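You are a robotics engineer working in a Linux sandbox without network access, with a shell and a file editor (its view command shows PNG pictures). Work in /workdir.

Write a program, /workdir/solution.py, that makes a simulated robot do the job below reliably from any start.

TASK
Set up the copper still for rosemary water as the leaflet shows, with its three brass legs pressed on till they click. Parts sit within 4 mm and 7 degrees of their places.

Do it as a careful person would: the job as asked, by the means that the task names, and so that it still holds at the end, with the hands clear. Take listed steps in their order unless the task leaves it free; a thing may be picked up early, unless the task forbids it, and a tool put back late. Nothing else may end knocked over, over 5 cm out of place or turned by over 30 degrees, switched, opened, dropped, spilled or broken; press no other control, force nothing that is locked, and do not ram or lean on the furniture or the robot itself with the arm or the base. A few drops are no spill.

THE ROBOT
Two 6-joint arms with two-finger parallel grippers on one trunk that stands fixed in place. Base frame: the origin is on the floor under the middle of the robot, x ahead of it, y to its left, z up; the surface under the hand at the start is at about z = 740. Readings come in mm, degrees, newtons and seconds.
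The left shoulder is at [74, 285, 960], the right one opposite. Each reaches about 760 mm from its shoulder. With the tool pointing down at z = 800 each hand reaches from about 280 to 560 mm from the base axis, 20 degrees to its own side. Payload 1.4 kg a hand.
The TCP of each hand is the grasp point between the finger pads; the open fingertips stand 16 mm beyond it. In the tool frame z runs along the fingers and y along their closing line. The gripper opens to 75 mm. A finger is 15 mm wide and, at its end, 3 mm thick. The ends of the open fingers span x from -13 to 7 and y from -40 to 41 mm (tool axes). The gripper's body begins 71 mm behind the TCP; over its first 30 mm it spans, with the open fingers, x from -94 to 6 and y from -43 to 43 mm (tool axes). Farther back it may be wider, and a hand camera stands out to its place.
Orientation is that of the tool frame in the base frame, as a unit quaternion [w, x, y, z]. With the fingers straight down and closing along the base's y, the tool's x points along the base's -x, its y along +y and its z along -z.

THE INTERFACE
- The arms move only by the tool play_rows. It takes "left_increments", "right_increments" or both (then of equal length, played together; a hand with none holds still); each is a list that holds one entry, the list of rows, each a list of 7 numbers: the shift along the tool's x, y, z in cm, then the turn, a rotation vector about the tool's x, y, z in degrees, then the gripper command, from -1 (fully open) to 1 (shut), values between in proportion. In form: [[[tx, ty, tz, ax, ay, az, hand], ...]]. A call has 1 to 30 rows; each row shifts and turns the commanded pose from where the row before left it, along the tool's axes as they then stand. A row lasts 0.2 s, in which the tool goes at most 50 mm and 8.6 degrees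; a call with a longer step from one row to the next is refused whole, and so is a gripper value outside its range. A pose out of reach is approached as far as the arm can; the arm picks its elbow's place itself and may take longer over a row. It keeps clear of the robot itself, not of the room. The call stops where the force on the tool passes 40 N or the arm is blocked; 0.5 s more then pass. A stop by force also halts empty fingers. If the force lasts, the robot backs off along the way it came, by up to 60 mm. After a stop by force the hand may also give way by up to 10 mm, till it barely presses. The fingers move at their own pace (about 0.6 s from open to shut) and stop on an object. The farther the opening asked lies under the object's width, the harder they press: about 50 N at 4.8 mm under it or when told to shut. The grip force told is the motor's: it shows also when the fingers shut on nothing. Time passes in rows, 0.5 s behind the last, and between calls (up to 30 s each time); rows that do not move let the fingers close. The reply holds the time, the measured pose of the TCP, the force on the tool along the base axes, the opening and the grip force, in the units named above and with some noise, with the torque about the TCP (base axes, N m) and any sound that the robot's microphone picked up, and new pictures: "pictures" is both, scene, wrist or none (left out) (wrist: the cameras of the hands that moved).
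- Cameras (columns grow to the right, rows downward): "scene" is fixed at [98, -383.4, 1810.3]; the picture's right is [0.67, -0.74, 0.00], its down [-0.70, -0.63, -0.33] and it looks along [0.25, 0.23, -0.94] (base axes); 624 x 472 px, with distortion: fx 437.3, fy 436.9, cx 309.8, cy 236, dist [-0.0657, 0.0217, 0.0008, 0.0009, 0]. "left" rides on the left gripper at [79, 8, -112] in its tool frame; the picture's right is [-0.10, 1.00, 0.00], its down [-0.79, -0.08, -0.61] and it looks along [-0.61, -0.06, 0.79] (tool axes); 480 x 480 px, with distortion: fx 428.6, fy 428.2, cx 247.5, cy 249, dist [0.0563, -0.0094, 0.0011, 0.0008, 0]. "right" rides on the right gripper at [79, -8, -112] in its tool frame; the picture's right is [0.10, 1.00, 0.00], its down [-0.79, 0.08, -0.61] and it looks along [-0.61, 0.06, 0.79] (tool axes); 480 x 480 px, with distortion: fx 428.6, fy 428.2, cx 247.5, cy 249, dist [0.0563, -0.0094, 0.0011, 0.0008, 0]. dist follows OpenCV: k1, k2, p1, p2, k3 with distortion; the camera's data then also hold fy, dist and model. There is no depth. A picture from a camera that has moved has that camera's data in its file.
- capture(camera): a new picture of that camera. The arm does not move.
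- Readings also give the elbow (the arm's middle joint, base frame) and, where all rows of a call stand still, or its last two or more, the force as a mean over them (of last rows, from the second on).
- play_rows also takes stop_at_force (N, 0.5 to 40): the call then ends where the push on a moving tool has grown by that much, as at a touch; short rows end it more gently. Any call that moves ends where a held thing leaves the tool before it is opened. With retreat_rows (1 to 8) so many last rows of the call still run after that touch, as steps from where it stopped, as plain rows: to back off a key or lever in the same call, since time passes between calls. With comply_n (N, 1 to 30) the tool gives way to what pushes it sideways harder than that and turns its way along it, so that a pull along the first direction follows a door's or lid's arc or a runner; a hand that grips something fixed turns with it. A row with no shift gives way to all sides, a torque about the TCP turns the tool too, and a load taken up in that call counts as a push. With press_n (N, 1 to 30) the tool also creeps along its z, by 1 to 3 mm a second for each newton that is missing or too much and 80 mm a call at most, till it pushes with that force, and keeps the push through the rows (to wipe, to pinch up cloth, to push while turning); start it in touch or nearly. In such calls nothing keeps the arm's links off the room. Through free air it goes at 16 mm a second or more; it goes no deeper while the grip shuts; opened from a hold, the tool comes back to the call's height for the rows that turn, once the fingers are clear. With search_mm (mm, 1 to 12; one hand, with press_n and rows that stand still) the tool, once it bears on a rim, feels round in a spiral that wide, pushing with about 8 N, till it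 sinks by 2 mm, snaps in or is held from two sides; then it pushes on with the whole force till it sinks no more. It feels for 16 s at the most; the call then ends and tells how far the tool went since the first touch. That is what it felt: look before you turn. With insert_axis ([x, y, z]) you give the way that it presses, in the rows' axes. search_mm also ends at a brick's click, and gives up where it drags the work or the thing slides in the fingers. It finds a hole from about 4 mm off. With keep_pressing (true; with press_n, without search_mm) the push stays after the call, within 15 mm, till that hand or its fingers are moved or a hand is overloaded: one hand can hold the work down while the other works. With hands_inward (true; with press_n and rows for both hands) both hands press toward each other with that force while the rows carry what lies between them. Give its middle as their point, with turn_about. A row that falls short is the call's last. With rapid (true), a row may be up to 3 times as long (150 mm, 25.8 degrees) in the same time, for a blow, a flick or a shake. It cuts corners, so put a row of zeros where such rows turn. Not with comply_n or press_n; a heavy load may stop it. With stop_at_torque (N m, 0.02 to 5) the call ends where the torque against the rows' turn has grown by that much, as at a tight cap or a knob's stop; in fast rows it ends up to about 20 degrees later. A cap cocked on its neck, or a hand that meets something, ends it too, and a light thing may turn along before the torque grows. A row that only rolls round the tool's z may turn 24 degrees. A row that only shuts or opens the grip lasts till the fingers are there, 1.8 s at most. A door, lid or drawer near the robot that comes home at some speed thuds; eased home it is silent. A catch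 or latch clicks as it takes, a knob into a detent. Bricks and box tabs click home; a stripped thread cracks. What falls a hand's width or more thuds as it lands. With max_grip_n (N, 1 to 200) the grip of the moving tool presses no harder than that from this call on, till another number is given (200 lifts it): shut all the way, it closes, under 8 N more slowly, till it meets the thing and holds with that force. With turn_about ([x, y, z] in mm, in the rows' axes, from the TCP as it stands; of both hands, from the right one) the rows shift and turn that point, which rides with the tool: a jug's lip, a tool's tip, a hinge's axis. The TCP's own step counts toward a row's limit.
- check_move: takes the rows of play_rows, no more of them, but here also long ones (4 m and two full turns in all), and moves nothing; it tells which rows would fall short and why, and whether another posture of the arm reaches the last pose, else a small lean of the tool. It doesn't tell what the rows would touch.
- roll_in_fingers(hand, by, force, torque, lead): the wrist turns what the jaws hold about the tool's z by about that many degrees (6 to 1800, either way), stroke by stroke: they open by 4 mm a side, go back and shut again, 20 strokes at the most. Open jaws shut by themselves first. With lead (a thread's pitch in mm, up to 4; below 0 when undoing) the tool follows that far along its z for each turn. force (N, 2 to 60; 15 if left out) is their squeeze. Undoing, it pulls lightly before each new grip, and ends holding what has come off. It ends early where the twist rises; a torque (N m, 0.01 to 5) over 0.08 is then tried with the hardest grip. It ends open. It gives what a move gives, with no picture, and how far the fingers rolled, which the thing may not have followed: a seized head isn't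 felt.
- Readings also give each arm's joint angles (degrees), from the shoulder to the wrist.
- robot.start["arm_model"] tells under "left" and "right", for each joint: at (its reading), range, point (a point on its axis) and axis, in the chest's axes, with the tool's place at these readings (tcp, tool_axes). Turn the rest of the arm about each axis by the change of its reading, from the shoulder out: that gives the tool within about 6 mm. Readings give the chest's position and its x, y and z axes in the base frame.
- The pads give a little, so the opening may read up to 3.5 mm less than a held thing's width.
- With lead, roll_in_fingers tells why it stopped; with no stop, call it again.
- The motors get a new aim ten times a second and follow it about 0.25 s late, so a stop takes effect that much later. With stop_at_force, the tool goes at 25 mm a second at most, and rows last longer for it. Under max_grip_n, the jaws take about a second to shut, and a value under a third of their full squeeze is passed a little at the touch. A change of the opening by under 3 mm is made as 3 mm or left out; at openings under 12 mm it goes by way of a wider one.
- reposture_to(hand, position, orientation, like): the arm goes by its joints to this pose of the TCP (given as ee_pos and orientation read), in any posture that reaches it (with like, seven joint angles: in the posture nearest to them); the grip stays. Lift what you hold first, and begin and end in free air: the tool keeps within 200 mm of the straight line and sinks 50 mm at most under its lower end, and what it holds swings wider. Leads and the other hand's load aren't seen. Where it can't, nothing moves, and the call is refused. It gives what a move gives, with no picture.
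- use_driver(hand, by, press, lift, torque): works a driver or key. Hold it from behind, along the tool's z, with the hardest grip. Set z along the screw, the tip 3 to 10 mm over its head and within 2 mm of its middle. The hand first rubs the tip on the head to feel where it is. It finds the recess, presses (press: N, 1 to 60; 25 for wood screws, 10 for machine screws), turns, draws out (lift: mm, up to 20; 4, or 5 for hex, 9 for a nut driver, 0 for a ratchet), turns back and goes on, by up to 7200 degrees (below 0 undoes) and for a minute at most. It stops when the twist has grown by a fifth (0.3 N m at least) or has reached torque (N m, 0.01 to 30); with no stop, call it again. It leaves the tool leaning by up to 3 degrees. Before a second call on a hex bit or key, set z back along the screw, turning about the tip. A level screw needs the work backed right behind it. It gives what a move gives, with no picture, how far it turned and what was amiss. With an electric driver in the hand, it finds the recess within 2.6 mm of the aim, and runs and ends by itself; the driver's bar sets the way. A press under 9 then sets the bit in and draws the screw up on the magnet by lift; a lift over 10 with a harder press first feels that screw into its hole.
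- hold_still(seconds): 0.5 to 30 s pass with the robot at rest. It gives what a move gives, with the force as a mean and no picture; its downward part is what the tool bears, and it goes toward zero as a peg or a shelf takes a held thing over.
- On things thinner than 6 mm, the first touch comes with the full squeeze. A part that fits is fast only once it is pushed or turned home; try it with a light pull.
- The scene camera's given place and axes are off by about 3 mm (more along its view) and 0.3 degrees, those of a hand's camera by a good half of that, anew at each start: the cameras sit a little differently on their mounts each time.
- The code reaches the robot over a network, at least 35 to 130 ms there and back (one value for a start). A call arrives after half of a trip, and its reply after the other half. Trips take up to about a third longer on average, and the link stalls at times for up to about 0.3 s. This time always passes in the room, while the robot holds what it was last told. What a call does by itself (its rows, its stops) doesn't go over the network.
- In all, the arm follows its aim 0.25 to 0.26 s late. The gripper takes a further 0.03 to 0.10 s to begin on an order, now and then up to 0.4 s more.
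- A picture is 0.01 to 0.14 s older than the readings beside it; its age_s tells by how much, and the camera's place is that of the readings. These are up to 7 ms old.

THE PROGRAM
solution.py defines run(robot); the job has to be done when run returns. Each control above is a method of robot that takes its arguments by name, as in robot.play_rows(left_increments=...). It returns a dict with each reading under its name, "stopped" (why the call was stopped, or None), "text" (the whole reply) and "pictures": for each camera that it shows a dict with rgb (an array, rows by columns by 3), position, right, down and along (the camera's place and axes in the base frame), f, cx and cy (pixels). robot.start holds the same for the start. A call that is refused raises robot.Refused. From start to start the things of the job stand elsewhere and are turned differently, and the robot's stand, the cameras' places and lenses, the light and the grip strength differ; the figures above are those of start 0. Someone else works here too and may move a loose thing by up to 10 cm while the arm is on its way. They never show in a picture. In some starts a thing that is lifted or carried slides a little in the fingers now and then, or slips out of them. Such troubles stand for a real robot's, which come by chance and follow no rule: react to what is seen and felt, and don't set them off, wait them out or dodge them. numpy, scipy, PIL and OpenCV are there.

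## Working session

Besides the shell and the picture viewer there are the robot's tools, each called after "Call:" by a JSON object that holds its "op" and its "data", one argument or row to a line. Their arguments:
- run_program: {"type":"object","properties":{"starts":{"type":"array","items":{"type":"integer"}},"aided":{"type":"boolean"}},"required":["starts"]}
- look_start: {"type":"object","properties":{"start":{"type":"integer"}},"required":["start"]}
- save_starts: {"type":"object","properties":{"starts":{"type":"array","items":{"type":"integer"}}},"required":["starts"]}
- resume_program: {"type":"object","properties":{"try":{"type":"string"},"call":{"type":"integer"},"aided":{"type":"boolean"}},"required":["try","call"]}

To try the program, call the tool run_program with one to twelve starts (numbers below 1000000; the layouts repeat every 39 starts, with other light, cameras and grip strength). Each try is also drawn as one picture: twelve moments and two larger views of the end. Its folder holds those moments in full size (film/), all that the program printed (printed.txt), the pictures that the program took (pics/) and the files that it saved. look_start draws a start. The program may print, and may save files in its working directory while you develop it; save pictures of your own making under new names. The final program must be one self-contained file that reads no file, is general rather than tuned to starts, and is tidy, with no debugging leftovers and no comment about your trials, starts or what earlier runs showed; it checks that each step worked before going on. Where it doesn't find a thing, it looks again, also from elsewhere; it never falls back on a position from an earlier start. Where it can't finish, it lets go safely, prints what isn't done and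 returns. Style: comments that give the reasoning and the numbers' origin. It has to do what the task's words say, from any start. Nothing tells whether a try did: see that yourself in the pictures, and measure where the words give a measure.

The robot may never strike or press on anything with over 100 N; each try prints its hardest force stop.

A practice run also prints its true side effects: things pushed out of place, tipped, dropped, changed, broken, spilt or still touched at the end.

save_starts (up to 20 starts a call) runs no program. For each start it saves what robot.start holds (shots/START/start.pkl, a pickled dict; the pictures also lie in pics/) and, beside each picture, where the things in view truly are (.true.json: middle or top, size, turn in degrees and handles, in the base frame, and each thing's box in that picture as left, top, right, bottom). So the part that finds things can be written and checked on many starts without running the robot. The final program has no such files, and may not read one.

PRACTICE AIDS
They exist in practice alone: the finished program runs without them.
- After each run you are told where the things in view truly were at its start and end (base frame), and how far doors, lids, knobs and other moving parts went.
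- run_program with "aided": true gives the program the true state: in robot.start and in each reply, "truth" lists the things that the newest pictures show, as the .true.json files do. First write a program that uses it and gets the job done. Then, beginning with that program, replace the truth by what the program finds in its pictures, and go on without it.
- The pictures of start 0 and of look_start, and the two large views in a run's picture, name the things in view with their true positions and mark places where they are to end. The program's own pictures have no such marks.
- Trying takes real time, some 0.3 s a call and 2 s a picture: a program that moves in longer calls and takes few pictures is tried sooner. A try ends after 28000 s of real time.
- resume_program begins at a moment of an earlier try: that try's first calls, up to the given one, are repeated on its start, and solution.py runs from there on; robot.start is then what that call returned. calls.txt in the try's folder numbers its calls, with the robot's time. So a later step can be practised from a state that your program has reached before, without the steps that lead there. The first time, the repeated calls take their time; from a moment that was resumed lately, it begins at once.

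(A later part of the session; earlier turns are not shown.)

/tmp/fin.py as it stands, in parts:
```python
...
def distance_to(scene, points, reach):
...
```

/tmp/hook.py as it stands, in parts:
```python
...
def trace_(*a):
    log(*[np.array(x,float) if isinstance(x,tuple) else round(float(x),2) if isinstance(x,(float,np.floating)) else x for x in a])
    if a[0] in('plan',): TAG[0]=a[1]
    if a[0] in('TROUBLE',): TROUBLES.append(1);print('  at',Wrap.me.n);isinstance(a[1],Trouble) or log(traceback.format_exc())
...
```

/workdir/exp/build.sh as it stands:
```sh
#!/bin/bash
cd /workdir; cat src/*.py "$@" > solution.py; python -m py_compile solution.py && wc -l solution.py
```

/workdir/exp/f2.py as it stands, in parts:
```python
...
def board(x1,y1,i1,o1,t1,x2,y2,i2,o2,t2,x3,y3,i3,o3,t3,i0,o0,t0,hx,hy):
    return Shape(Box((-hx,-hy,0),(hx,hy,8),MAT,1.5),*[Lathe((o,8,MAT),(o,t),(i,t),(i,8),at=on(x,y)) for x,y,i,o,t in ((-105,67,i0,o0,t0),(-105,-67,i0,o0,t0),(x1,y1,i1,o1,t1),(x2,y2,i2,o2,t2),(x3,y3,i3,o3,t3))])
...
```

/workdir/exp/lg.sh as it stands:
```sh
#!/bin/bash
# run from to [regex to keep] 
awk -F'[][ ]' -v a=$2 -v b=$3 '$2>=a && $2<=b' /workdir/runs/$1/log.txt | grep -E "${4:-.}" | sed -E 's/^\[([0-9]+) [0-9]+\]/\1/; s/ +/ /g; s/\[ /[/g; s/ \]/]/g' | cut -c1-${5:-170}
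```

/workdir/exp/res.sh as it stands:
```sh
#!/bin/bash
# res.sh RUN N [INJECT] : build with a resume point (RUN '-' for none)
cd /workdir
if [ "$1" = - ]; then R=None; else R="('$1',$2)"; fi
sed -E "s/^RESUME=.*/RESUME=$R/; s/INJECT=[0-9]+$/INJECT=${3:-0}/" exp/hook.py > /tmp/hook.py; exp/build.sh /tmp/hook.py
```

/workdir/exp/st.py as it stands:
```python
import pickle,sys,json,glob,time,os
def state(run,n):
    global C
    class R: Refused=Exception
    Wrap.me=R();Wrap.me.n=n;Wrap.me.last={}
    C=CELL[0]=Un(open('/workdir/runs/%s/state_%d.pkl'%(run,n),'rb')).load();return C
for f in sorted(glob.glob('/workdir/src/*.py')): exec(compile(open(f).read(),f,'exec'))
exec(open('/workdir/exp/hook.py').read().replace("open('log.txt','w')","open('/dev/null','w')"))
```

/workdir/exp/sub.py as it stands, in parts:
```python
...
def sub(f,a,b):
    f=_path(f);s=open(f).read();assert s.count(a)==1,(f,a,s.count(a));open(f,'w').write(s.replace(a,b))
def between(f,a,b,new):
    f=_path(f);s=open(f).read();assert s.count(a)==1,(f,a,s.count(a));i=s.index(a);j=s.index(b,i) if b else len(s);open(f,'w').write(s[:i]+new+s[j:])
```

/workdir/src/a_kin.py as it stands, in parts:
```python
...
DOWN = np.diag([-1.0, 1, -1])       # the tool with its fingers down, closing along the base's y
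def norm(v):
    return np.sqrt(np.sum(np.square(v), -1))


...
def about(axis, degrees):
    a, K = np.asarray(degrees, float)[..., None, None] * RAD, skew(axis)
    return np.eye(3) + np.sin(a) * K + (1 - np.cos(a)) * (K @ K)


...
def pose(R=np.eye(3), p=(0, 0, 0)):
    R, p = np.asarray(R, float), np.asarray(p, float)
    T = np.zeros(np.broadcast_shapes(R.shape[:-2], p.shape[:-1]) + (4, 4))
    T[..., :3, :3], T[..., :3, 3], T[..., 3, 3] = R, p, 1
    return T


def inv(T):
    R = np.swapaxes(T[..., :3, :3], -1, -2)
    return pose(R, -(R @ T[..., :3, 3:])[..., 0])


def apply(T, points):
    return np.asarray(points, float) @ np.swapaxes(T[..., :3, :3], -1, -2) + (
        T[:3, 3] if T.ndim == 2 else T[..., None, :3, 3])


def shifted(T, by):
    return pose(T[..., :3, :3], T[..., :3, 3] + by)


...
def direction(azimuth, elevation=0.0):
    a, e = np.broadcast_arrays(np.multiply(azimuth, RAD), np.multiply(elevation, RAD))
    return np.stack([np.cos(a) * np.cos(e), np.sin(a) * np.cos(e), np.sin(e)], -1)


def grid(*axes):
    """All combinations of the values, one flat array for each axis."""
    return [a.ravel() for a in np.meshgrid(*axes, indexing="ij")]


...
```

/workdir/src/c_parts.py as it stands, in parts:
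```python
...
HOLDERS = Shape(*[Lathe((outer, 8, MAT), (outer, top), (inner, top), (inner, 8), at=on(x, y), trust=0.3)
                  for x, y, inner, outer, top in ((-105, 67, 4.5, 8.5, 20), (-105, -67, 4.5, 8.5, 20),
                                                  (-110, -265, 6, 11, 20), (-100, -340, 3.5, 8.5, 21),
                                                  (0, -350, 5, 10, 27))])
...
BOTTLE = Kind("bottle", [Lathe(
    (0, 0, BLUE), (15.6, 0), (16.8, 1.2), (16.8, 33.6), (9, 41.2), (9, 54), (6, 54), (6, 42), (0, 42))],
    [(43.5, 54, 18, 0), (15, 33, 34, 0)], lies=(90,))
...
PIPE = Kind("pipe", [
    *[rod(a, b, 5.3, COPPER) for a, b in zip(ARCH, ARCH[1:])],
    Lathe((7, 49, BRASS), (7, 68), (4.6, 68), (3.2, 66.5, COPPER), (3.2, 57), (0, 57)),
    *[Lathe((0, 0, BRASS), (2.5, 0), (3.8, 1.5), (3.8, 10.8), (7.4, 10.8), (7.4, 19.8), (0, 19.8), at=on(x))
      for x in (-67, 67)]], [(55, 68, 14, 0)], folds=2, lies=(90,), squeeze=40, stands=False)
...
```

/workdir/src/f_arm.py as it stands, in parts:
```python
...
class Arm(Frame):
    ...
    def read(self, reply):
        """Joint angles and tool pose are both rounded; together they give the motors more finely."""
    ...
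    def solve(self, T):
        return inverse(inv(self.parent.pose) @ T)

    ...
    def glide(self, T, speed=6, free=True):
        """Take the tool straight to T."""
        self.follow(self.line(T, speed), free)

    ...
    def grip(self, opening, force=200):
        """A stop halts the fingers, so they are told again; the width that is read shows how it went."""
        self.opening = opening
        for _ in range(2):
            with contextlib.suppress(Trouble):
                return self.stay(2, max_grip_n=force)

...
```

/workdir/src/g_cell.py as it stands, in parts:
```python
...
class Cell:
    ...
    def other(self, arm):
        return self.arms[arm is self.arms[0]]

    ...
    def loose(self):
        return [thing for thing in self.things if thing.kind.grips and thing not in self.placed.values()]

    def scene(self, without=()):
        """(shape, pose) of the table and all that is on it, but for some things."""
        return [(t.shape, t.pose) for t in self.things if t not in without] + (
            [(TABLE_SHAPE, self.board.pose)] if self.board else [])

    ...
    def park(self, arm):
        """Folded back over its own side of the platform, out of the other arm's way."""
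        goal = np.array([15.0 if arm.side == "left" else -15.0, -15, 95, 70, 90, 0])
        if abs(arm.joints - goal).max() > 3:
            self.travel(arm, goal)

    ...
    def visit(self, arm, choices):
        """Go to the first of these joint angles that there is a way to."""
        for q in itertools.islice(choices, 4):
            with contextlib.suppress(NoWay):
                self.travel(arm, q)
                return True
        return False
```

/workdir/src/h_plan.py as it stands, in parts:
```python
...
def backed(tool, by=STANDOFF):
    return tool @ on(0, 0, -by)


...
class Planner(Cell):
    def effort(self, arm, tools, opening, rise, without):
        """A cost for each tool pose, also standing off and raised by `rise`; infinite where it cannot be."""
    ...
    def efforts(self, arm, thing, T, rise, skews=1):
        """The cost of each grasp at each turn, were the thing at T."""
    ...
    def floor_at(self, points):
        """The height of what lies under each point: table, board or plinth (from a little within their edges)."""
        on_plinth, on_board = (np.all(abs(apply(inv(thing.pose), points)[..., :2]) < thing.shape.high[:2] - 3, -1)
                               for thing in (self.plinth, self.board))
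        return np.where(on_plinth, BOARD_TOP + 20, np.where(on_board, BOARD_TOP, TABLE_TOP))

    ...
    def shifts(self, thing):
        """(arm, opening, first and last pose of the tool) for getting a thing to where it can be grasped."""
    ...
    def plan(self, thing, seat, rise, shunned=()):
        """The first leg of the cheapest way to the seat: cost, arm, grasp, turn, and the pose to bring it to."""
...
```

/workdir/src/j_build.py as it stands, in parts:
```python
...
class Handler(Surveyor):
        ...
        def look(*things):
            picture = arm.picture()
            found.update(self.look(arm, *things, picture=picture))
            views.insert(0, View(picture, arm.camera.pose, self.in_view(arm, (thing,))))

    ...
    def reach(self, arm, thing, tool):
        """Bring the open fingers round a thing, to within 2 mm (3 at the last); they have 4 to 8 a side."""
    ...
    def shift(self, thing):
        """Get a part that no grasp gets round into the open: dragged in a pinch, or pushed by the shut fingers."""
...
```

```bash
cd /workdir; cat > /tmp/e.py <<'E'
exec(open('/workdir/exp/sub.py').read())
between('h_plan','    def shifts(self, thing):','    def plan(self','''    def shifts(self, thing):
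        """(arm, opening, the tool's poses one after the other) for getting a thing to where it can be grasped."""
        def feasible(choices):
            for arm, (opening, tools) in itertools.product(self.arms, choices):
                costs = self.effort(arm, tools, opening, 0, ()) + norm(tools[:, :3, 3] - thing.middle) / 50
                yield arm, opening, tools[np.isfinite(costs)], costs[np.isfinite(costs)]

        def clear(points):      # what it rests on may seem to overlap it
            return distance_to(others, points, 5).min() > distance_to(others, corners, 0).min() - 1

        corners, ways = apply(thing.pose, thing.shape.corners[::3]), []
        floor = corners[:, 2].min()
        others = self.scene((thing, self.board))[:-1] + [(HOLDERS, self.board.pose)]
        for way, length in itertools.product(direction(np.arange(0, 360, 15)), (40, 80, 120)):
            passed = corners[corners[:, 2] > floor + 2] + np.arange(8, length + 1, 8)[:, None, None] * way
            move = length * way + (self.floor_at(thing.middle + length * way) - floor) * Z
            lifts = [lift for lift in (0, 22) if clear(passed + lift * Z)]      # 22 mm clear holders and plinth
            if lifts and clear(passed[-1] + move * Z):
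                cost = min(self.efforts(arm, thing, shifted(thing.pose, move), 30).min() for arm in self.arms)
                ways += [(cost + length / 80 + lifts[0] / 20, way, move, lifts[0])] * bool(np.isfinite(cost))
        pinches = list(feasible(self.pinches(thing)))
        yaw, pitch = grid(np.arange(0, 360, 20), (-20, 0, 20))
        for pinched, (_, way, move, lift) in itertools.product((True, False), sorted(ways, key=lambda way: way[0])):
            level, found = move * [1, 1, 0], []
            if pinched:
                choices = pinches
                stops = [share * level + (lift + 3) * Z for share in (0, 0.5, 1)] + [move + 3 * Z]
            else:       # the fingertips (15 mm beyond the TCP) start 10 mm behind the thing, 4 mm over the floor
                behind = corners[corners @ way < (corners @ way).min() + 4].mean(0) - 12 * way
                pushes = backed(pose(about(Z, yaw) @ about(Y, pitch) @ DOWN, np.r_[behind[:2], floor + 4]), 15)
                choices = [] if lift else feasible([(0, pushes)])
                stops = [share * (level + 10 * way) for share in (0.3, 0.65, 1)]
            for arm, opening, tools, costs in choices:
                for stop in stops * bool(len(tools)):
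                    costs = costs + self.effort(arm, shifted(tools, stop), opening, 0, (thing,)) / len(stops)
                found += [(cost, arm, opening, tool) for cost, tool in zip(costs, tools) if np.isfinite(cost)]
            if found:
                _, arm, opening, tool = min(found, key=lambda choice: choice[0])
                yield arm, opening, [tool] + [shifted(tool, stop) for stop in stops]

''')
between('j_build','    def shift(self, thing):','''

# ----------------------------------------------------------------------------------------------
# Seating''','''    def shift(self, thing):
        """Get a part that no grasp gets round into the open: moved in a pinch, or pushed by the shut fingers."""
        for arm, opening, tools in itertools.islice(self.shifts(thing), 6):
            trace_("shift", arm.side, opening, tools[0][:3, 3], tools[0][:3, 2], tools[0][:3, 1], tools[1][:3, 3], tools[-1][:3, 3])
            self.park(self.other(arm))
            arm.grip(opening, 15)
            start, *stops = inv(thing.pose) @ np.array(tools)
            if self.visit(arm, [arm.solve(backed(thing.pose @ start))]):
                self.look(arm, thing)
                with contextlib.suppress(Trouble):      # however far it gets, the part is sought anew
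                    self.reach(arm, thing, start)
                    arm.grip(0, thing.kind.squeeze)
                    for stop in stops:
                        arm.glide(thing.pose @ stop, 3, False)
                arm.grip(opening, 15)
                return arm.glide(backed(arm.pose))
''')
E
cat exp/sub.py; python /tmp/e.py; sed -n 100,140p src/j_build.py | head -5; grep -n "def shift" -A20 src/j_build.py; cat > /tmp/t.py <<'E'
exec(open('/workdir/exp/st.py').read())
for rr,n,kind in (('037_start208',1169,PIPE),('032_start208',1111,PIPE),('032_start208',1138,PIPE),('032_start211',1143,PIPE),('031_start200',327,BOTTLE),('031_start200',356,BOTTLE),('031_start200',408,BOTTLE)):
    C=state(rr,n);t=[t for t in C.loose() if t.kind is kind][0];t0=time.time()
    print(rr,n,t.middle,t.pose[:3,2])
    for arm,o,T in itertools.islice(C.shifts(t),2): a=T[0];print('  ',arm.side,o,a[:3,3],'z',a[:3,2],'y',a[:3,1],(T[1]-a)[:3,3],(T[-1]-a)[:3,3],arm.solve(a).round())
    print('  %.1f s'%(time.time()-t0))
E
python /tmp/t.py; cat src/f_arm.py
```

```text
def _path(f): return '/workdir/'+f if '/' in f else '/workdir/src/%s.py'%f
def sub(f,a,b):
    f=_path(f);s=open(f).read();assert s.count(a)==1,(f,a,s.count(a));open(f,'w').write(s.replace(a,b))
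def between(f,a,b,new):
    f=_path(f);s=open(f).read();assert s.count(a)==1,(f,a,s.count(a));i=s.index(a);j=s.index(b,i) if b else len(s);open(f,'w').write(s[:i]+new+s[j:])
        self.look(arm, thing)
        arm.glide(shifted(spot, -2 * Z) @ inv(thing.local), 3, False)
        self.release(arm, [])

    def put_aside(self, arm):
118:    def shift(self, thing):
119-        """Get a part that no grasp gets round into the open: moved in a pinch, or pushed by the shut fingers."""
120-        for arm, opening, tools in itertools.islice(self.shifts(thing), 6):
121-            trace_("shift", arm.side, opening, tools[0][:3, 3], tools[0][:3, 2], tools[0][:3, 1], tools[1][:3, 3], tools[-1][:3, 3])
122-            self.park(self.other(arm))
123-            arm.grip(opening, 15)
124-            start, *stops = inv(thing.pose) @ np.array(tools)
125-            if self.visit(arm, [arm.solve(backed(thing.pose @ start))]):
126-                self.look(arm, thing)
127-                with contextlib.suppress(Trouble):      # however far it gets, the part is sought anew
128-                    self.reach(arm, thing, start)
129-                    arm.grip(0, thing.kind.squeeze)
130-                    for stop in stops:
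131-                        arm.glide(thing.pose @ stop, 3, False)
132-                arm.grip(opening, 15)
133-                return arm.glide(backed(arm.pose))
134-
135-
136-# ----------------------------------------------------------------------------------------------
137-# Seating a held part. The force that is read is mostly the joints' friction, so it cannot be felt
138-# for: its way down is rehearsed under both cameras, and its height then tells whether it went in.
037_start208 1169 [388.06 -39.33 759.46] [ 0.98  0.12 -0.17]
   right 24 [396.41  -0.86 768.77] z [ 0.    0.26 -0.97] y [-1.  0.  0.] [0. 0. 3.] [-60.   103.92   4.16] [ 42.  47.  87.  37.  78. -47.]
   left 32 [362.39  25.48 773.02] z [ 0.25 -0.05 -0.97] y [0.19 0.98 0.  ] [0. 0. 3.] [-31.06 115.91   4.16] [-42.  41.  97.  29.  83. -31.]
  2.8 s
032_start208 1111 [423.44 -54.58 771.12] [ 1.   -0.06  0.07]
   right 24 [400.88  16.87 776.82] z [ 0.44 -0.23 -0.87] y [-0.46 -0.89  0.  ] [0. 0. 3.] [-77.27  20.71  -9.93] [ 58.  52.  88.  38. 119. -95.]
   right 24 [400.88  16.87 776.82] z [ 0.44 -0.23 -0.87] y [-0.46 -0.89  0.  ] [0. 0. 3.] [-69.28  40.    -9.93] [ 58.  52.  88.  38. 119. -95.]
  2.1 s
032_start208 1138 [422.78 -54.81 771.92] [ 1.   -0.06  0.06]
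   right 32 [ 397.33 -122.19  776.94] z [ 0.45  0.22 -0.87] y [-0.45  0.89  0.  ] [0. 0. 3.] [-69.28  40.   -11.39] [ 28.  25. 128.  -3.  90.   1.]
   right 32 [403.99  14.5  776.13] z [ 0.46 -0.2  -0.87] y [-0.41 -0.91  0.  ] [0. 0. 3.] [-84.85 -84.85 -11.39] [  58.   50.   92.   33.  119. -100.]
  2.1 s
032_start211 1143 [429.97 -92.14 773.1 ] [ 1.   -0.07  0.06]
   left 24 [ 400.52 -154.05  776.8 ] z [ 0.43 -0.25 -0.87] y [0.51 0.86 0.  ] [0. 0. 3.] [-77.27  20.71 -12.9 ] [-56.  60.  64.  29.  78. -22.]
   right 24 [407.06 -20.12 777.86] z [ 0.44 -0.23 -0.87] y [-0.46 -0.89  0.  ] [0. 0. 3.] [-84.85 -84.85 -12.9 ] [  54.   48.   97.   31.  119. -100.]
  1.8 s
031_start200 327 [151.82 -50.32 760.17] [-1.    0.05  0.02]
   right 48 [172.94 -51.33 764.89] z [-0.49  0.1  -0.87] y [0.21 0.98 0.  ] [0. 0. 3.] [120.     0.     8.15] [ 45.  40. 118.  40.  65.  53.]
  7.0 s
031_start200 356 [152.52 -51.49 762.69] [-1.    0.04  0.  ]
   left 48 [177.87 -52.95 762.9 ] z [-0.26  0.03 -0.97] y [0.12 0.99 0.  ] [0. 0. 3.] [80.    0.    5.12] [-60.  51.  88.  51. 103. -52.]
   left 48 [178.72 -53.07 765.52] z [-0.26  0.02 -0.97] y [0.08 1.   0.  ] [0. 0. 3.] [ 34.64 -20.    -2.88] [-59.  50.  89.  51. 103. -54.]
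  5.4 s
031_start200 408 [152.43 -50.8  760.87] [-1.    0.04  0.01]
   left 48 [176.33 -52.25 764.12] z [-0.25  0.07 -0.97] y [0.28 0.96 0.  ] [0. 0. 3.] [ 34.64 -20.    -0.81] [-61.  53.  83.  55. 101. -44.]
   right 40 [179.21 -51.94 760.41] z [-0.26  0.02 -0.97] y [0.08 1.   0.  ] [0. 0. 3.] [80.    0.    7.19] [ 51.  33. 122.  34.  77.  54.]
  5.4 s


# ----------------------------------------------------------------------------------------------
# One arm: where it truly is, and how to get it somewhere in spite of its soft, sticky joints.
# ----------------------------------------------------------------------------------------------
UPRIGHT = [1, 2, 3]     # the joints that move in the arm's upright plane
LINKS = [Shape(rod(-r * Z, (length + r) * Z, r, OTHER)) for length, r in ((264, 48), (252, 50), (74, 42), (58, 38))]


class Trouble(Exception):
    """Something did not go as planned. Before the next try, `doubtful` things are looked at again
    and `mistaken` ones are searched for anew."""

    def __init__(self, text, doubtful=(), mistaken=()):
        super().__init__(text)
        self.doubtful, self.mistaken = list(doubtful), list(mistaken)


class Arm(Frame):
    """The frame is the tool's true pose. "Joints" are true angles, "motors" are as they are read."""
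    # A joint's true angle is its reading plus five terms; their usual sizes and spreads:
    ERRORS = np.array([[0, 0, 0, 0, 0, 0],                      # a fixed offset
                       [0, 0.05, 0.1, 0.4, 0.7, 0.5],           # sag for each N m of weight
                       [0.17, 0.03, 0, 0.02, 0.06, 0.04],       # play, trailing the last motion
                       [0, 0, 0, 0, 0, 0],                      # play, leaning with the weight
                       [0, 0, 0, 0, 0, 0]])                     # the rest, which drifts as it moves
    SPREADS = np.array([[0.6, 1, 1, 3, 2, 2.5], [0.001, 0.06, 0.1, 0.4, 0.6, 0.6], [0.07, 0.04, 0.04, 0.05, 0.07, 0.07],
                        [0.001, 0.001, 0.001, 0.1, 0.1, 0.1], [0.05, 0.04, 0.04, 0.08, 0.08, 0.08]])
    DRAG = np.array([0.25, 0.8, 0.6, 0.55, 0.55, 0.45])         # degrees that a sliding joint trails its aim
    # How much the middle and the width of each dead band change from one posture to another.
    LAG_DRIFT = np.array([[0.03, 0.15, 0.15, 0.15, 0.07, 0.04], [0.03, 0.08, 0.08, 0.06, 0.04, 0.03]]).T
    SPRINGS = np.array([80, 80, 80, 10, 10, 10])                # N m a radian by which a joint is off its aim
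    OPEN, EMPTY = 75, 2.5       # mm between the pads; the thinnest thing that is held measures 5

    def __init__(self, robot, belief, side):
        self.robot, self.side, self.opening = robot, side, self.OPEN
        self.held, self.grasp, self.clicks, self.failures = None, None, 0, 0
        super().__init__(belief, Frame(belief, None, SHOULDER[side], [4, 4, 4, 0.4, 1.2, 0.1]), None,
                         self.SPREADS.ravel())
        # The hand is off by degrees and yet only by millimetres: with each degree at joint 4 the
        # whole arm lies 4.7 mm farther ahead.
        tie = np.eye(len(belief.cov))
        tie[self.parent.slots[0], self.slots[3]] = 4.7
        belief.cov = tie @ belief.cov @ tie.T
        self.errors, self.play, self.motors = self.ERRORS.copy(), np.zeros(6), None
        self.lag, self.lag_cov = np.c_[np.zeros(6), self.DRAG], np.tile(np.diag([0.2, 0.2]) ** 2, (6, 1, 1))
        self.read(robot.start)
        data = robot.start["pictures"].get(side) or robot.capture(camera=side)["pictures"][side]
        axes = Rotation.from_matrix(np.array([data["right"], data["down"], data["along"]]).T).as_matrix()
        mount = inv(SHOULDER[side] @ forward(self.motors)[0]) @ pose(axes, data["position"])
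        self.camera, self.lens = Frame(belief, self, mount, [1.5, 1.5, 1.5, 0.2, 0.2, 0.2]), Lens(data)
        self.restate(self.motors)

    def terms(self, q, play):
        torque, ones = gravity_torques(q), np.ones_like(q)
        return np.stack([ones, torque, -play * ones, np.tanh(torque / 0.05), ones], -2)

    def absorb(self, step):
        self.errors += step.reshape(5, 6)
        self.joints = self.motors + np.sum(self.now * self.errors, 0)
        self.local = forward(self.joints)[0]

    def jacobian(self):
        J = self.parent.jacobian()
        J[:, self.slots] += np.tile(adjoint(self.parent.pose) @ twists(self.joints), 5) * self.now.ravel()
        return J

    def read(self, reply):
        """Joint angles and tool pose are both rounded; together they give the motors more finely."""
        self.reply, get = reply, lambda name: np.array(reply[f"{self.side}_{name}"], float)
        q = np.delete(get("joint angles"), 2)
        q = q * [-1, 1, 1, 1, -1, -1] + [0, 0, 0, 0, 180, 0] if self.side == "left" else q
        T = inv(SHOULDER[self.side]) @ pose(Rotation.from_quat(np.roll(get("orientation"), -1)).as_matrix(),
                                            get("ee_pos"))
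        J = adjoint(inv(T)) @ twists(q)
        q = q + np.linalg.solve(J.T @ J + 2 * np.eye(6), J.T @ gap(forward(q)[0], T))
        moved = q - (q if self.motors is None else self.motors)
        self.motors, self.width = q, float(get("gripper_width"))
        self.clicks += any(sound in str(reply.get("heard")) for sound in ("snap", "click"))
        self.play = np.clip(self.play + moved / np.maximum(self.errors[2], 0.05), -1, 1)
        self.now = self.terms(q, self.play)
        kept, drift = np.exp(-norm(moved) / 25), self.slots[24:]
        self.belief.cov[drift] *= kept
        self.belief.cov[:, drift] *= kept
        self.belief.cov[drift, drift] += (1 - kept ** 2) * self.SPREADS[4] ** 2
        self.absorb(np.r_[np.zeros(24), (kept - 1) * self.errors[4]])

    def solve(self, T):
        return inverse(inv(self.parent.pose) @ T)

    def tool_at(self, q):
        return self.parent.pose @ forward(q)[0]

    def slack(self, q):
        """Degrees left to the nearest joint's end."""
        q = q - (self.joints - self.motors)
        return np.nan_to_num(np.minimum(q - LOW, HIGH - q).min(-1), nan=-99)

    def restate(self, motors):
        """Tell the robot its aim outright. Rows are only steps from the aim, which is unknown at first
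        and after a stop, and creeps away from the sum of the rows over long moves."""
        self.aim = forward(motors)[0]
        T = SHOULDER[self.side] @ self.aim
        with contextlib.suppress(self.robot.Refused):
            self.read(self.robot.reposture_to(
                hand=self.side, position=T[:3, 3].tolist(), like=list(self.reply[f"{self.side}_joint angles"]),
                orientation=np.roll(Rotation.from_matrix(T[:3, :3]).as_quat(), 1).tolist()))

    def send(self, aims, **options):
        """Play a row for each aim of the motors (more, where a step would be too long)."""
        steps = []
        for T in forward(np.clip(aims, LOW + 0.3, HIGH - 0.3))[0]:
            whole = gap(self.aim, T)
            parts = int(max(norm(whole[:3]) / 48, norm(whole[3:]) / 8.3)) + 1
            between = stepped(self.aim, whole * np.linspace(0, 1, parts + 1)[:, None])
            steps.extend(gap(between[:-1], between[1:]))
            self.aim = T
        rows = np.c_[np.array(steps) * [0.1, 0.1, 0.1, 1, 1, 1], np.full(len(steps), 1 - 2 * self.opening / self.OPEN)]
        for first in range(0, len(rows), 30):
            options[f"{self.side}_increments"] = [rows[first:first + 30].tolist()]
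            try:
                self.read(self.robot.play_rows(**options))
                why = self.reply["stopped"] or "out of reach" in self.reply["text"] and "out of reach"
            except self.robot.Refused as refusal:
                why = repr(refusal)
            if why:
                self.restate(self.motors)
                raise Trouble(f"the {self.side} arm stopped: {why}")

    def follow(self, path, free=True, **options):
        """Lead the joints along a path, a row for each entry.

        Each aim lies ahead of its joint by the lag that friction needs; a joint that is to stay gets
        an aim in the middle of its dead band. Moves through free air teach the lag."""
        steps = np.diff(path, axis=0, prepend=self.joints[None])
        moving, start = abs(steps).sum(0) > 0.06, self.motors
        sense = np.sign(steps + 1e-3 * steps.sum(0)) * moving
        aims = path - np.sum(self.terms(path, sense) * self.errors, -2)
        aims = np.where(moving, aims, start) + self.lag[:, 0] + sense * self.lag[:, 1]
        self.send(aims, **options)
        # A joint that slid, whether meant to or not, is now at that side of its dead band; but after
        # a brisk last step it may have overshot.
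        moved = self.motors - start
        sense = np.where(moving, sense[-1], np.sign(moved))
        h, slid = np.c_[np.ones(6), sense], (sense * moved > np.where(moving, 0.25, 0.12)) & free
        self.lag_cov += self.LAG_DRIFT[:, None] ** 2 * np.eye(2) * min(1, 0.05 + norm(moved) / 30)
        k = (self.lag_cov @ h[..., None])[..., 0]
        gain = k / (np.sum(k * h, 1) + 0.15 ** 2 + (0.25 * steps[-1]) ** 2)[:, None] * slid[:, None]
        self.lag += gain * np.clip(aims[-1] - self.motors - np.sum(h * self.lag, 1), -0.7, 0.7)[:, None]
        self.lag[:, 1] = np.clip(self.lag[:, 1], 0.5 * self.DRAG, 2 * self.DRAG)
        self.lag_cov -= gain[:, :, None] * k[:, None, :]

    def swing_to(self, q, speed):
        """Straight in joint space at up to `speed` mm a row, easing in and out."""
        T = forward(np.linspace(self.joints, q, 9))[0]
        steps = norm(gap(T[:-1], T[1:]).reshape(8, 2, 3)).max(0) * 8
        rows = max(1.5 * steps[0] / speed, steps[1] / 5, min(abs(q - self.joints).max() / 2, 24))
        t = np.linspace(0, 1, 5 + int(rows))[1:, None]
        self.follow(self.joints + (q - self.joints) * (0.1 * t + 0.9 * t * t * (3 - 2 * t)))

    def line(self, T, speed):
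        whole = gap(self.pose, T)
        shares = np.linspace(0, 1, 3 + int(max(norm(whole[:3]) / speed, norm(whole[3:]) / 4)))[1:, None]
        path = self.solve(stepped(self.pose, whole * shares))
        if self.slack(path).min() < 0:
            raise Trouble(f"the {self.side} arm does not reach")
        return path

    def glide(self, T, speed=6, free=True):
        """Take the tool straight to T."""
        self.follow(self.line(T, speed), free)

    # ---- setting a held part down to half a millimetre ----
    # Straight down, only joints 2 to 4 turn. The others are set beforehand and then stay stuck.
    def fit(self, q, T, free):
        """Joints that bring the held part nearest to T by turning only the `free` ones, and by how much they miss."""
        kind, q = self.held.kind, q.copy()
        # A degree of tilt harms a fit like 0.4 mm; a turn counts by how far it shifts pins and holes.
        weights = np.array([1, 1, 1, 0.4, 0.4, 0.8 * RAD * kind.shape.radius * (kind.folds > 1)])
        for _ in range(3):
            now = self.tool_at(q) @ self.held.local
            J = (adjoint(inv(now) @ self.parent.pose) @ twists(q))[:, free] * weights[:, None]
            miss = gap(now, T) * weights
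            room = (np.array([LOW + 2, HIGH - 2]) - q + self.joints - self.motors)[:, free]
            change = lsq_linear(np.r_[J, 0.07 * np.eye(len(free))], np.r_[miss, np.zeros(len(free))], room, "bvls").x
            q[free] += change
        return q, norm(miss - J @ change)

    def plumb(self, T, free, speed=3, learn=True):
        whole = T[:3, 3] - self.held.pose[:3, 3]
        path = [self.joints]
        for share in np.linspace(1, 0, 3 + int(norm(whole) / speed))[1:]:
            path.append(self.fit(path[-1], shifted(T, -share * whole[2] * Z - share ** 3 * whole * [1, 1, 0]), free)[0])
        self.follow(np.array(path[1:]), learn)

    def hoist(self, by):
        """Raise the held part, as straight as the joints' ends allow."""
        self.plumb(shifted(self.held.pose, by * Z), list(range(6)), 4, False)

    def trim(self, T):
        """Set joints 1, 5 and 6 for bringing the part to T.

        A joint breaks loose with a jerk, so it cannot make a small step: it takes a run-up instead.
        Where it stops is partly chance, so as few joints as will do are turned, until it is right."""
        scatter = {0: 0.5, 4: 0.35, 5: 0.1}        # mm at the part
        sets = [list(some) for count in (1, 2, 3) for some in itertools.combinations(scatter, count)]
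        lead = np.zeros(6)
        for attempt in range(7):
            if self.fit(self.joints, T, UPRIGHT)[1] < 0.4 + 0.05 * attempt:
                return
            fits = [self.fit(self.joints, T, some + UPRIGHT) for some in sets]
            # Long turns bring new errors, and may lead toward a joint's end.
            costs = [norm([miss, *(scatter[j] for j in some)]) + np.polyval([0.005, 0.04, 0], norm(q - self.joints))
                     for some, (q, miss) in zip(sets, fits)]
            some, q = sets[np.argmin(costs)], fits[np.argmin(costs)][0]
            goal, run_up = self.joints.copy(), np.zeros(6)
            goal[some], run_up[some] = q[some] + lead[some], np.array([0.9, 0, 0, 0, 1.5, 2.5])[some]
            if np.any((goal - self.joints)[some] < run_up[some]):
                self.follow(np.linspace(self.joints, goal - run_up, 4)[1:])
            start = np.where(run_up > 0, np.minimum(self.joints, goal - 0.3), self.joints)
            self.follow(np.linspace(start, np.where(run_up > 0, goal, start), 5)[1:])
            lead[some] += 0.6 * (q - self.joints)[some]

    def push(self, force):
        """Press with the held part and let up again, in one call: an arm that ends a call this far
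        from its aim is taken for blocked. Each joint's aim leads by as much as its spring needs for
        its share of the force, so that the push is straight; a lower aim for the tool would push askew."""
        lever = adjoint(pose(p=-self.held.pose[:3, 3]) @ self.parent.pose) @ twists(self.joints)
        shares = np.r_[np.linspace(0.15, 1, 9), np.linspace(1, 0, 5)]
        torques = shares[:, None] * (force @ lever[:3]) / RAD / 1000
        self.send(self.motors + torques / self.SPRINGS / RAD + self.lag[:, 0] + np.tanh(torques / 0.1) * self.lag[:, 1])

    def load(self, thing, grasp=None):
        """A new weight in the hand shifts the lags, which have to be learnt again."""
        self.held, self.grasp, self.clicks, self.failures = thing, grasp, 0, 0
        self.lag_cov[UPRIGHT] += np.diag([0.4, 0.1]) ** 2

    def check_hold(self):
        """The part is still there, but may have slid a little."""
        if self.width < self.EMPTY:
            raise Trouble(f"the {self.held.kind.name} slipped out")
        self.held.doubt([0.5, 0.5, 0.8, 1, 1, 0.3 * self.held.kind.folds], pose(p=self.grasp.middle * Z))

    def stay(self, rows, **options):
        self.send(inverse(self.aim)[None].repeat(rows, 0), **options)

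    def grip(self, opening, force=200):
        """A stop halts the fingers, so they are told again; the width that is read shows how it went."""
        self.opening = opening
        for _ in range(2):
            with contextlib.suppress(Trouble):
                return self.stay(2, max_grip_n=force)

    def picture(self):
        """A row that stands still lets the arm settle, and gives the readings with the picture."""
        self.stay(1, pictures="wrist")
        return Picture(self.reply["pictures"][self.side], self.camera.local, round(self.width))

    def body(self, q=None):
        """The arm as (shape, pose) pairs, for the other one to keep clear of and not to look through."""
        tool, points, axes = forward(self.joints if q is None else q)
        ways = [*np.diff(points[1:5], axis=0), -axes[4]]
        return [(hand_shape(round(self.width)), self.parent.pose @ tool)] + [
            (link, self.parent.pose @ pose(swing(Z, way), point)) for link, way, point in zip(LINKS, ways, points[1:])]
```

```bash
cd /workdir; exp/res.sh 032_start208 1111; python /tmp/names.py solution.py
```

```text
2559 solution.py
unused globals ['LEG', 'run']
never read {'__len__', 'persistent_id', 'persistent_load', '__getattr__'}
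unknown attrs {'reshape'}
```

Call:
{"op": "resume_program", "data": {
  "try": "032_start208",
  "call": 1111,
  "aided": true
}}

```text
start 208: the program ran to its end; ended at 2659 s after 204 calls; force stops 0; side effects: none; picture: runs/038_start208/film.png
truly, at the start (base frame, mm): still plinth middle [493.0, -40.0, 764.0], turned -90.0 degrees; copper boiler middle [553.0, 182.0, 783.0], turned -90.0 degrees; red seal middle [438.0, 185.0, 753.0], turned -90.0 degrees; copper column middle [617.0, 341.0, 779.0], turned -50.0 degrees; herb basket middle [369.0, 202.0, 780.0], turned -118.0 degrees; red seal middle [409.0, 298.0, 753.0], turned 73.0 degrees; copper dome middle [419.0, 394.0, 771.0], turned 160.0 degrees; blue bottle middle [305.0, 29.0, 775.0], turned -74.0 degrees; drip cone middle [405.0, -385.0, 764.0], turned -1.0 degrees; cooler cradle middle [531.0, -252.0, 756.0], turned -107.0 degrees; copper cooler middle [498.0, -473.0, 770.0], turned 1.0 degrees; copper coil middle [394.0, -452.0, 787.0], turned -161.0 degrees; arched pipe middle [353.0, -40.0, 785.0], turned -90.0 degrees; dial thermometer middle [501.0, -348.0, 763.0], turned 132.0 degrees; brass leg middle [433.0, -230.0, 798.0], turned -90.0 degrees; brass leg middle [433.0, -276.0, 798.0], turned -90.0 degrees
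truly, at the end (base frame, mm): still plinth middle [493.0, -40.0, 764.0], turned -90.0 degrees; copper boiler middle [494.0, 28.0, 803.0], turned -108.0 degrees; red seal middle [494.0, 28.0, 835.0], turned -99.0 degrees; copper column middle [495.0, 28.0, 860.0], turned -83.0 degrees; red seal middle [495.0, 27.0, 888.0], turned 44.0 degrees; copper dome middle [495.0, 27.0, 913.0], turned 119.0 degrees; blue bottle middle [494.0, -106.0, 795.0], turned -105.0 degrees; drip cone middle [495.0, -106.0, 827.0], turned 46.0 degrees; cooler cradle middle [493.0, -113.0, 869.0], turned -89.0 degrees; copper cooler middle [493.0, -105.0, 895.0], turned 59.0 degrees; copper coil middle [493.0, -106.0, 898.0], turned -159.0 degrees; arched pipe middle [494.0, -40.0, 967.0], turned -91.0 degrees; dial thermometer middle [495.0, -39.0, 1002.0], turned -38.0 degrees; brass leg middle [493.0, -152.0, 819.0], turned -88.0 degrees; brass leg middle [453.0, -83.0, 819.0], turned -61.0 degrees
pipe: no hand can bring the pipe to its place
  at 1125
thermometer: no clear way for the right arm
  at 1243
thermometer: the thermometer cannot be seated as it is held
  at 1253
thermometer: the thermometer lies otherwise than it seemed
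  at 1257
undone: []
```

```bash
cd /workdir; exp/lg.sh 038_start208 1200 1320 'plan|TROUB|finds|shift|reach|released|hover|seen' 200 | head -50; cat src/g_cell.py
```

```text
1201 hover pipe [0.54 -0.15 1.92] 0.52 0.99 [1.03 12.06 0.58] [1, 2, 3]
1208 hover pipe [0.55 -0.14 0.58] 0.52 0.58 [0.73 13.5 0.46] [1, 2, 3]
1216 seen [0.94 -0.01 -0.15] [0.94 -0.15 0.59]
1219 released pipe [1.24 0.2 0.43]
1219 plan thermometer 21.18 right -130 30 12 True [543.27 -310.18 761.05]
1231 reach [0.73 -0.87 -1.75]
1234 reach [-1.96 1. -1.42]
1237 reach [-2.53 -0.15 -1.69]
1240 reach [-0.04 0.87 -1.33]
1243 TROUBLE no clear way for the right arm
1253 TROUBLE the thermometer cannot be seated as it is held
1253 plan thermometer 9.86 right 90 30 23 False [345.14 207.96 767.61]
1257 TROUBLE the thermometer lies otherwise than it seemed
1257 plan thermometer 11.39 right 80 30 23 False [345.62 208.14 765.31]
1267 reach [-0.15 1.71 -1.02]
1292 hover thermometer [0.19 0.17 1.51] 0.25 1.12 [1.13 16.98 0.3] [1, 2, 3]
1303 hover thermometer [-0.42 -0.18 0.73] -0.45 0.75 [0.91 16.37 0.48] [1, 2, 3]
1308 seen [0.89 0.27 0.29] [0.93 0.29 0.54]
1311 released thermometer [0.81 0.26 0.58]


# ----------------------------------------------------------------------------------------------
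# The cell: both arms and all things; looking at them and moving among them.
# ----------------------------------------------------------------------------------------------
class NoWay(Trouble):
    """A move could not be planned; nothing has moved."""


class Thing(Frame):
    def __init__(self, belief, kind, T, spread):
        super().__init__(belief, None, T, spread)
        self.kind, self.shape = kind, kind.shape
        self.fast, self.home = False, T         # whether it is built in; where it was last taken up

    @property
    def middle(self):
        return apply(self.pose, self.shape.centre)


class Cell:
    MARGIN = 25         # mm kept free on the way: the arm strays by up to 10 mm, things are known to 5

    def __init__(self, robot):
        self.belief, self.things, self.board, self.plinth = Belief(), [], None, None
        self.arms = [Arm(robot, self.belief, side) for side in ("left", "right")]
        self.placed, self.keep_out, self.surveyed = {}, [], False
        self.vouched = []       # things that were just looked at from several sides
        self.random = np.random.default_rng(0)

    def other(self, arm):
        return self.arms[arm is self.arms[0]]

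    def add(self, kind, T, spread):
        self.things.append(Thing(self.belief, kind, T, spread))
        return self.things[-1]

    def loose(self):
        return [thing for thing in self.things if thing.kind.grips and thing not in self.placed.values()]

    def scene(self, without=()):
        """(shape, pose) of the table and all that is on it, but for some things."""
        return [(t.shape, t.pose) for t in self.things if t not in without] + (
            [(TABLE_SHAPE, self.board.pose)] if self.board else [])

    def surroundings(self):
        return [(STAND, np.eye(4)), (AROUND, self.board.pose) if self.board else (FAR_HALF, np.eye(4))]

    def fixed(self, without=()):
        return self.scene(without) + self.surroundings()

    def in_view(self, arm, without=()):
        return self.scene(without) + [(STAND, np.eye(4))] + self.other(arm).body()

    def obstacles(self, arm):
        return self.fixed((arm.held,)) + self.other(arm).body() + self.keep_out

    @contextlib.contextmanager
    def avoiding(self, scene):
        """For a while, keep clear of these shapes too."""
        before, self.keep_out = self.keep_out, self.keep_out + scene
        try:
            yield
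        finally:
            self.keep_out = before

    # ---- seeing ----
    def sight(self, arm, picture, thing):
        to_camera, cov = inv(arm.camera.pose), self.belief.relation(thing, arm.camera)[1]
        riders = [other for other in self.placed.values() if other is not thing] * (thing is self.plinth)
        others = [(shape, to_camera @ T) for shape, T in self.in_view(arm, (thing, *riders))]
        fit = functools.partial(Sighting, picture, thing.shape, to_camera @ thing.pose, cov, others,
                                [(rider.shape, inv(thing.pose) @ rider.pose) for rider in riders])
        best = fit()
        for _ in range(3):      # from far off a fit can catch on a part of the outline only
            if best.visible and best.quality < 0.62 and best.doubt > 2.5:
                best = max(best, fit(self.random.multivariate_normal(np.zeros(6), cov)), key=lambda s: s.quality)
        return best

    def accept(self, arm, thing, sighting):
        self.belief.learn(thing, arm.camera, sighting.pose, sighting.information)

    def look(self, arm, *things, picture=None):
        """Learn from a new picture. Tells for each thing that is in view whether it was found."""
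        picture, found = picture or arm.picture(), {}
        for thing in things:
            sighting = self.sight(arm, picture, thing)
            if not sighting.visible:
                continue
            # A few edges fit somewhere by chance: they are only believed where they were expected.
            edges, placed = len(sighting.outline), thing in self.placed.values()
            pinned = placed and (edges < 80 or found.get(self.plinth))
            if (sighting.quality < 0.45 or sighting.surprise > 25) and not pinned:
                # It may have slipped or been pushed, a placed one with the plinth: believed if it fits clearly better.
                before = self.belief.cov.copy()
                if placed:
                    self.plinth.doubt([6, 6, 0, 0, 0, 3])
                else:
                    thing.doubt([5, 5, 4, 7, 7, 7 * thing.kind.folds / 3], pose(p=thing.shape.centre))
                moved = self.sight(arm, picture, thing)
                chance = (1 + placed) * edges ** -0.5 if sighting.surprise < 25 else -0.02
                if moved.quality > max(sighting.quality + chance, 0.44):
                    sighting = moved
                else:
                    self.belief.cov = before
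            few = edges < 3 * Sighting.FEWEST
            if sighting.quality > (0.45 if few else 0.33) and sighting.surprise < (12 if few else 40):
                self.accept(arm, thing, sighting)
                found[thing] = True
            elif (sighting.quality < 0.23 or sighting.surprise >= 40) and not few and not thing.fast:
                found[thing] = False
        return found

    # ---- keeping clear ----
    def balls(self, arm, q, opening, load=False):
        T, points, axes = forward(q)
        hand = hand_balls(round(opening))
        if load and arm.held:
            skin = apply(arm.held.local, arm.held.shape.skin)
            hand = np.r_[hand, np.c_[skin, np.full(len(skin), 2)]]
        links, radii = link_balls(points, axes)
        centres = np.concatenate([apply(T, hand[:, :3]), links], -2)
        return apply(arm.parent.pose, centres), np.r_[hand[:, 3], radii]

    def clearance(self, arm, q, scene, opening=None, load=False, reach=MARGIN):
        """The least gap (up to `reach`) between the arm and the scene, for each row of joint angles."""
        centres, radii = self.balls(arm, q, arm.width if opening is None else opening, load)
        gaps = np.full(len(q), float(reach))
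        for group in (radii <= 12, (radii > 12) & (radii < 35), radii >= 35):
            free = distance_to(scene, centres[:, group], reach + radii[group].max()) - radii[group]
            gaps = np.minimum(gaps, free.min(1))
        # The hand's plate and camera against the arm's own links, which it comes near to by design.
        hand, links = (radii > 12) & (radii < 30), slice(-10, -2)
        own = norm(centres[:, hand, None] - centres[:, None, links]) - radii[hand, None] - radii[links]
        return np.minimum(gaps, 3 * own.min((1, 2)))

    def route(self, arm, goal):
        """Joint angles to pass on a clear way to `goal`, the shortest through a random road map."""
        if arm.slack(goal) < 0:
            raise NoWay(f"the {arm.side} arm does not reach")
        scene, ends = self.obstacles(arm), np.array([arm.joints, goal])
        marks = np.array([[0, 0, 0], [80, 0, -110], [-44, 0, -240]])        # fingers, camera, wrist
        tight = self.clearance(arm, ends, scene, load=True) - 1.5
        end_marks = apply(arm.tool_at(ends), marks)

        def lowest(q):
            centres, radii = self.balls(arm, q, arm.width, load=True)
            return (centres[..., 2] - radii).min(1)

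        def clear(q):
            # Close to either end the way may be as tight and as low as that end is.
            away = apply(arm.tool_at(q), marks)[:, None] - end_marks
            needed = np.minimum((tight + 0.2 * norm(away).max(-1)).min(1), margin - 1)
            floor = np.minimum((low + np.maximum(norm(away[..., 0, :2]) - 50, 0)).min(1), height)
            return (self.clearance(arm, q, scene, load=True) >= needed) & (lowest(q) >= floor)

        def length(a, b):
            return norm((a - b) * [7, 7, 5, 4, 3, 2])       # about mm for each degree

        tools, low = arm.tool_at(ends), lowest(ends) - 5
        exits = arm.solve(np.concatenate([shifted(tools @ on(0, 0, -back), up * Z)
                                          for back, up in ((0, 50), (0, 110), (0, 170), (50, 0), (50, 60), (100, 60))]))
        exits = exits[arm.slack(exits) > 3]
        # A part may have been moved unseen, so ways that pass over the tallest one come first.
        for count, margin, height in ((0, self.MARGIN, 845), (60, self.MARGIN, 845), (60, self.MARGIN, 0),
                                      (80, 17, 0), (200, 11, 0)):
            share = self.random.choice([0, 0, 0.25, 0.5, 0.75, 1, 1], (count, 1))
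            size = self.random.uniform(0.15, 1.3, (count, 1))
            change = size * self.random.normal([0, -28, 5, 0, 0, 0], [12, 14, 22, 16, 8, 10], (count, 6))
            change[:, 3] -= change[:, 1] + change[:, 2]         # the tool keeps about its pitch
            nodes = np.r_[exits, np.clip(ends[0] + share * (goal - ends[0]) + change, LOW + 8, HIGH - 8)]
            nodes = np.r_[ends, nodes[clear(nodes)]] if count else ends
            costs, checked = length(nodes[:, None], nodes) + 60, set()
            for _ in range(1 + 2 * count):
                before, way = dijkstra(costs, indices=0, return_predecessors=True)[1], [1]
                while way[0] > 0:
                    way.insert(0, before[way[0]])
                if way[0] < 0:
                    break
                for a, b in set(zip(way, way[1:])) - checked:
                    between = np.linspace(nodes[a], nodes[b], 4 + int(length(nodes[a], nodes[b]) / 14))[1:-1]
                    if not clear(between).all():
                        costs[a, b] = costs[b, a] = 0
                        break
                    checked.add((a, b))
                else:
                    return nodes[way[1:]]
        raise NoWay(f"no clear way for the {arm.side} arm")

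    def travel(self, arm, goal):
        for q in self.route(arm, goal):
            arm.swing_to(q, 32 if arm.held else 45)
        arm.restate(inverse(arm.aim))

    def widest(self, arm, q, grasp, without):
        """The opening for a grasp at these joint angles: wide, unless that gets near something."""
        openings = np.linspace(grasp.loose, grasp.gape, 3)
        gaps = [self.clearance(arm, q, self.fixed(without), opening, reach=5).min() for opening in openings]
        return openings[np.argmax(gaps + openings / 8)]

    def park(self, arm):
        """Folded back over its own side of the platform, out of the other arm's way."""
        goal = np.array([15.0 if arm.side == "left" else -15.0, -15, 95, 70, 90, 0])
        if abs(arm.joints - goal).max() > 3:
            self.travel(arm, goal)

    def viewpoint(self, arm, target, distances, elevations, wish=lambda sight, q: 0, without=(), spins=(0,)):
        """Joint angles from which the camera sees `target` in the half that the fingers leave free.

        `wish` gives a cost for each direction from the target to the camera and its joint angles."""
        azimuth, elevation, distance, spin = grid(np.arange(0, 360, 12), elevations, distances, spins)
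        sight = direction(azimuth, elevation)
        ray = arm.camera.local[:3, :3] @ arm.lens.rays(arm.lens.size * [0.5, 0.33])
        level = pose(about(Z, azimuth + 180) @ about(Y, elevation - 90) @ DOWN @ about(Z, spin) @ swing(ray, Z),
                     target + distance[:, None] * sight)
        q = arm.solve(level @ pose(p=-arm.camera.local[:3, 3]))
        cost = wish(sight, q) + distance / 100 + norm(q - arm.joints) / 200 + np.maximum(12 - arm.slack(q), 0) / 6
        around = [(shape, shifted(T, -target)) for shape, T in self.in_view(arm, without)]
        blocked = np.mean([trace(around, direction(azimuth + by, elevation))[0] < distance for by in (-6, 0, 6)], 0)
        order = [i for i in np.argsort(cost + 6 * blocked) if arm.slack(q[i]) > 7]
        scene = self.obstacles(arm)
        for first in range(0, len(order), 40):
            some = order[first:first + 40]
            for i in np.array(some)[self.clearance(arm, q[some], scene, load=True) > self.MARGIN - 5]:
                yield q[i]

    def visit(self, arm, choices):
        """Go to the first of these joint angles that there is a way to."""
        for q in itertools.islice(choices, 4):
            with contextlib.suppress(NoWay):
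                self.travel(arm, q)
                return True
        return False
```

```bash
cd /workdir; exp/res.sh - 0 0; python /tmp/names.py solution.py; rm -rf old/src_039; cp -r src old/src_039
```

```text
2559 solution.py
unused globals ['LEG', 'run']
never read {'persistent_id', '__getattr__', 'persistent_load', '__len__'}
unknown attrs {'reshape'}
```

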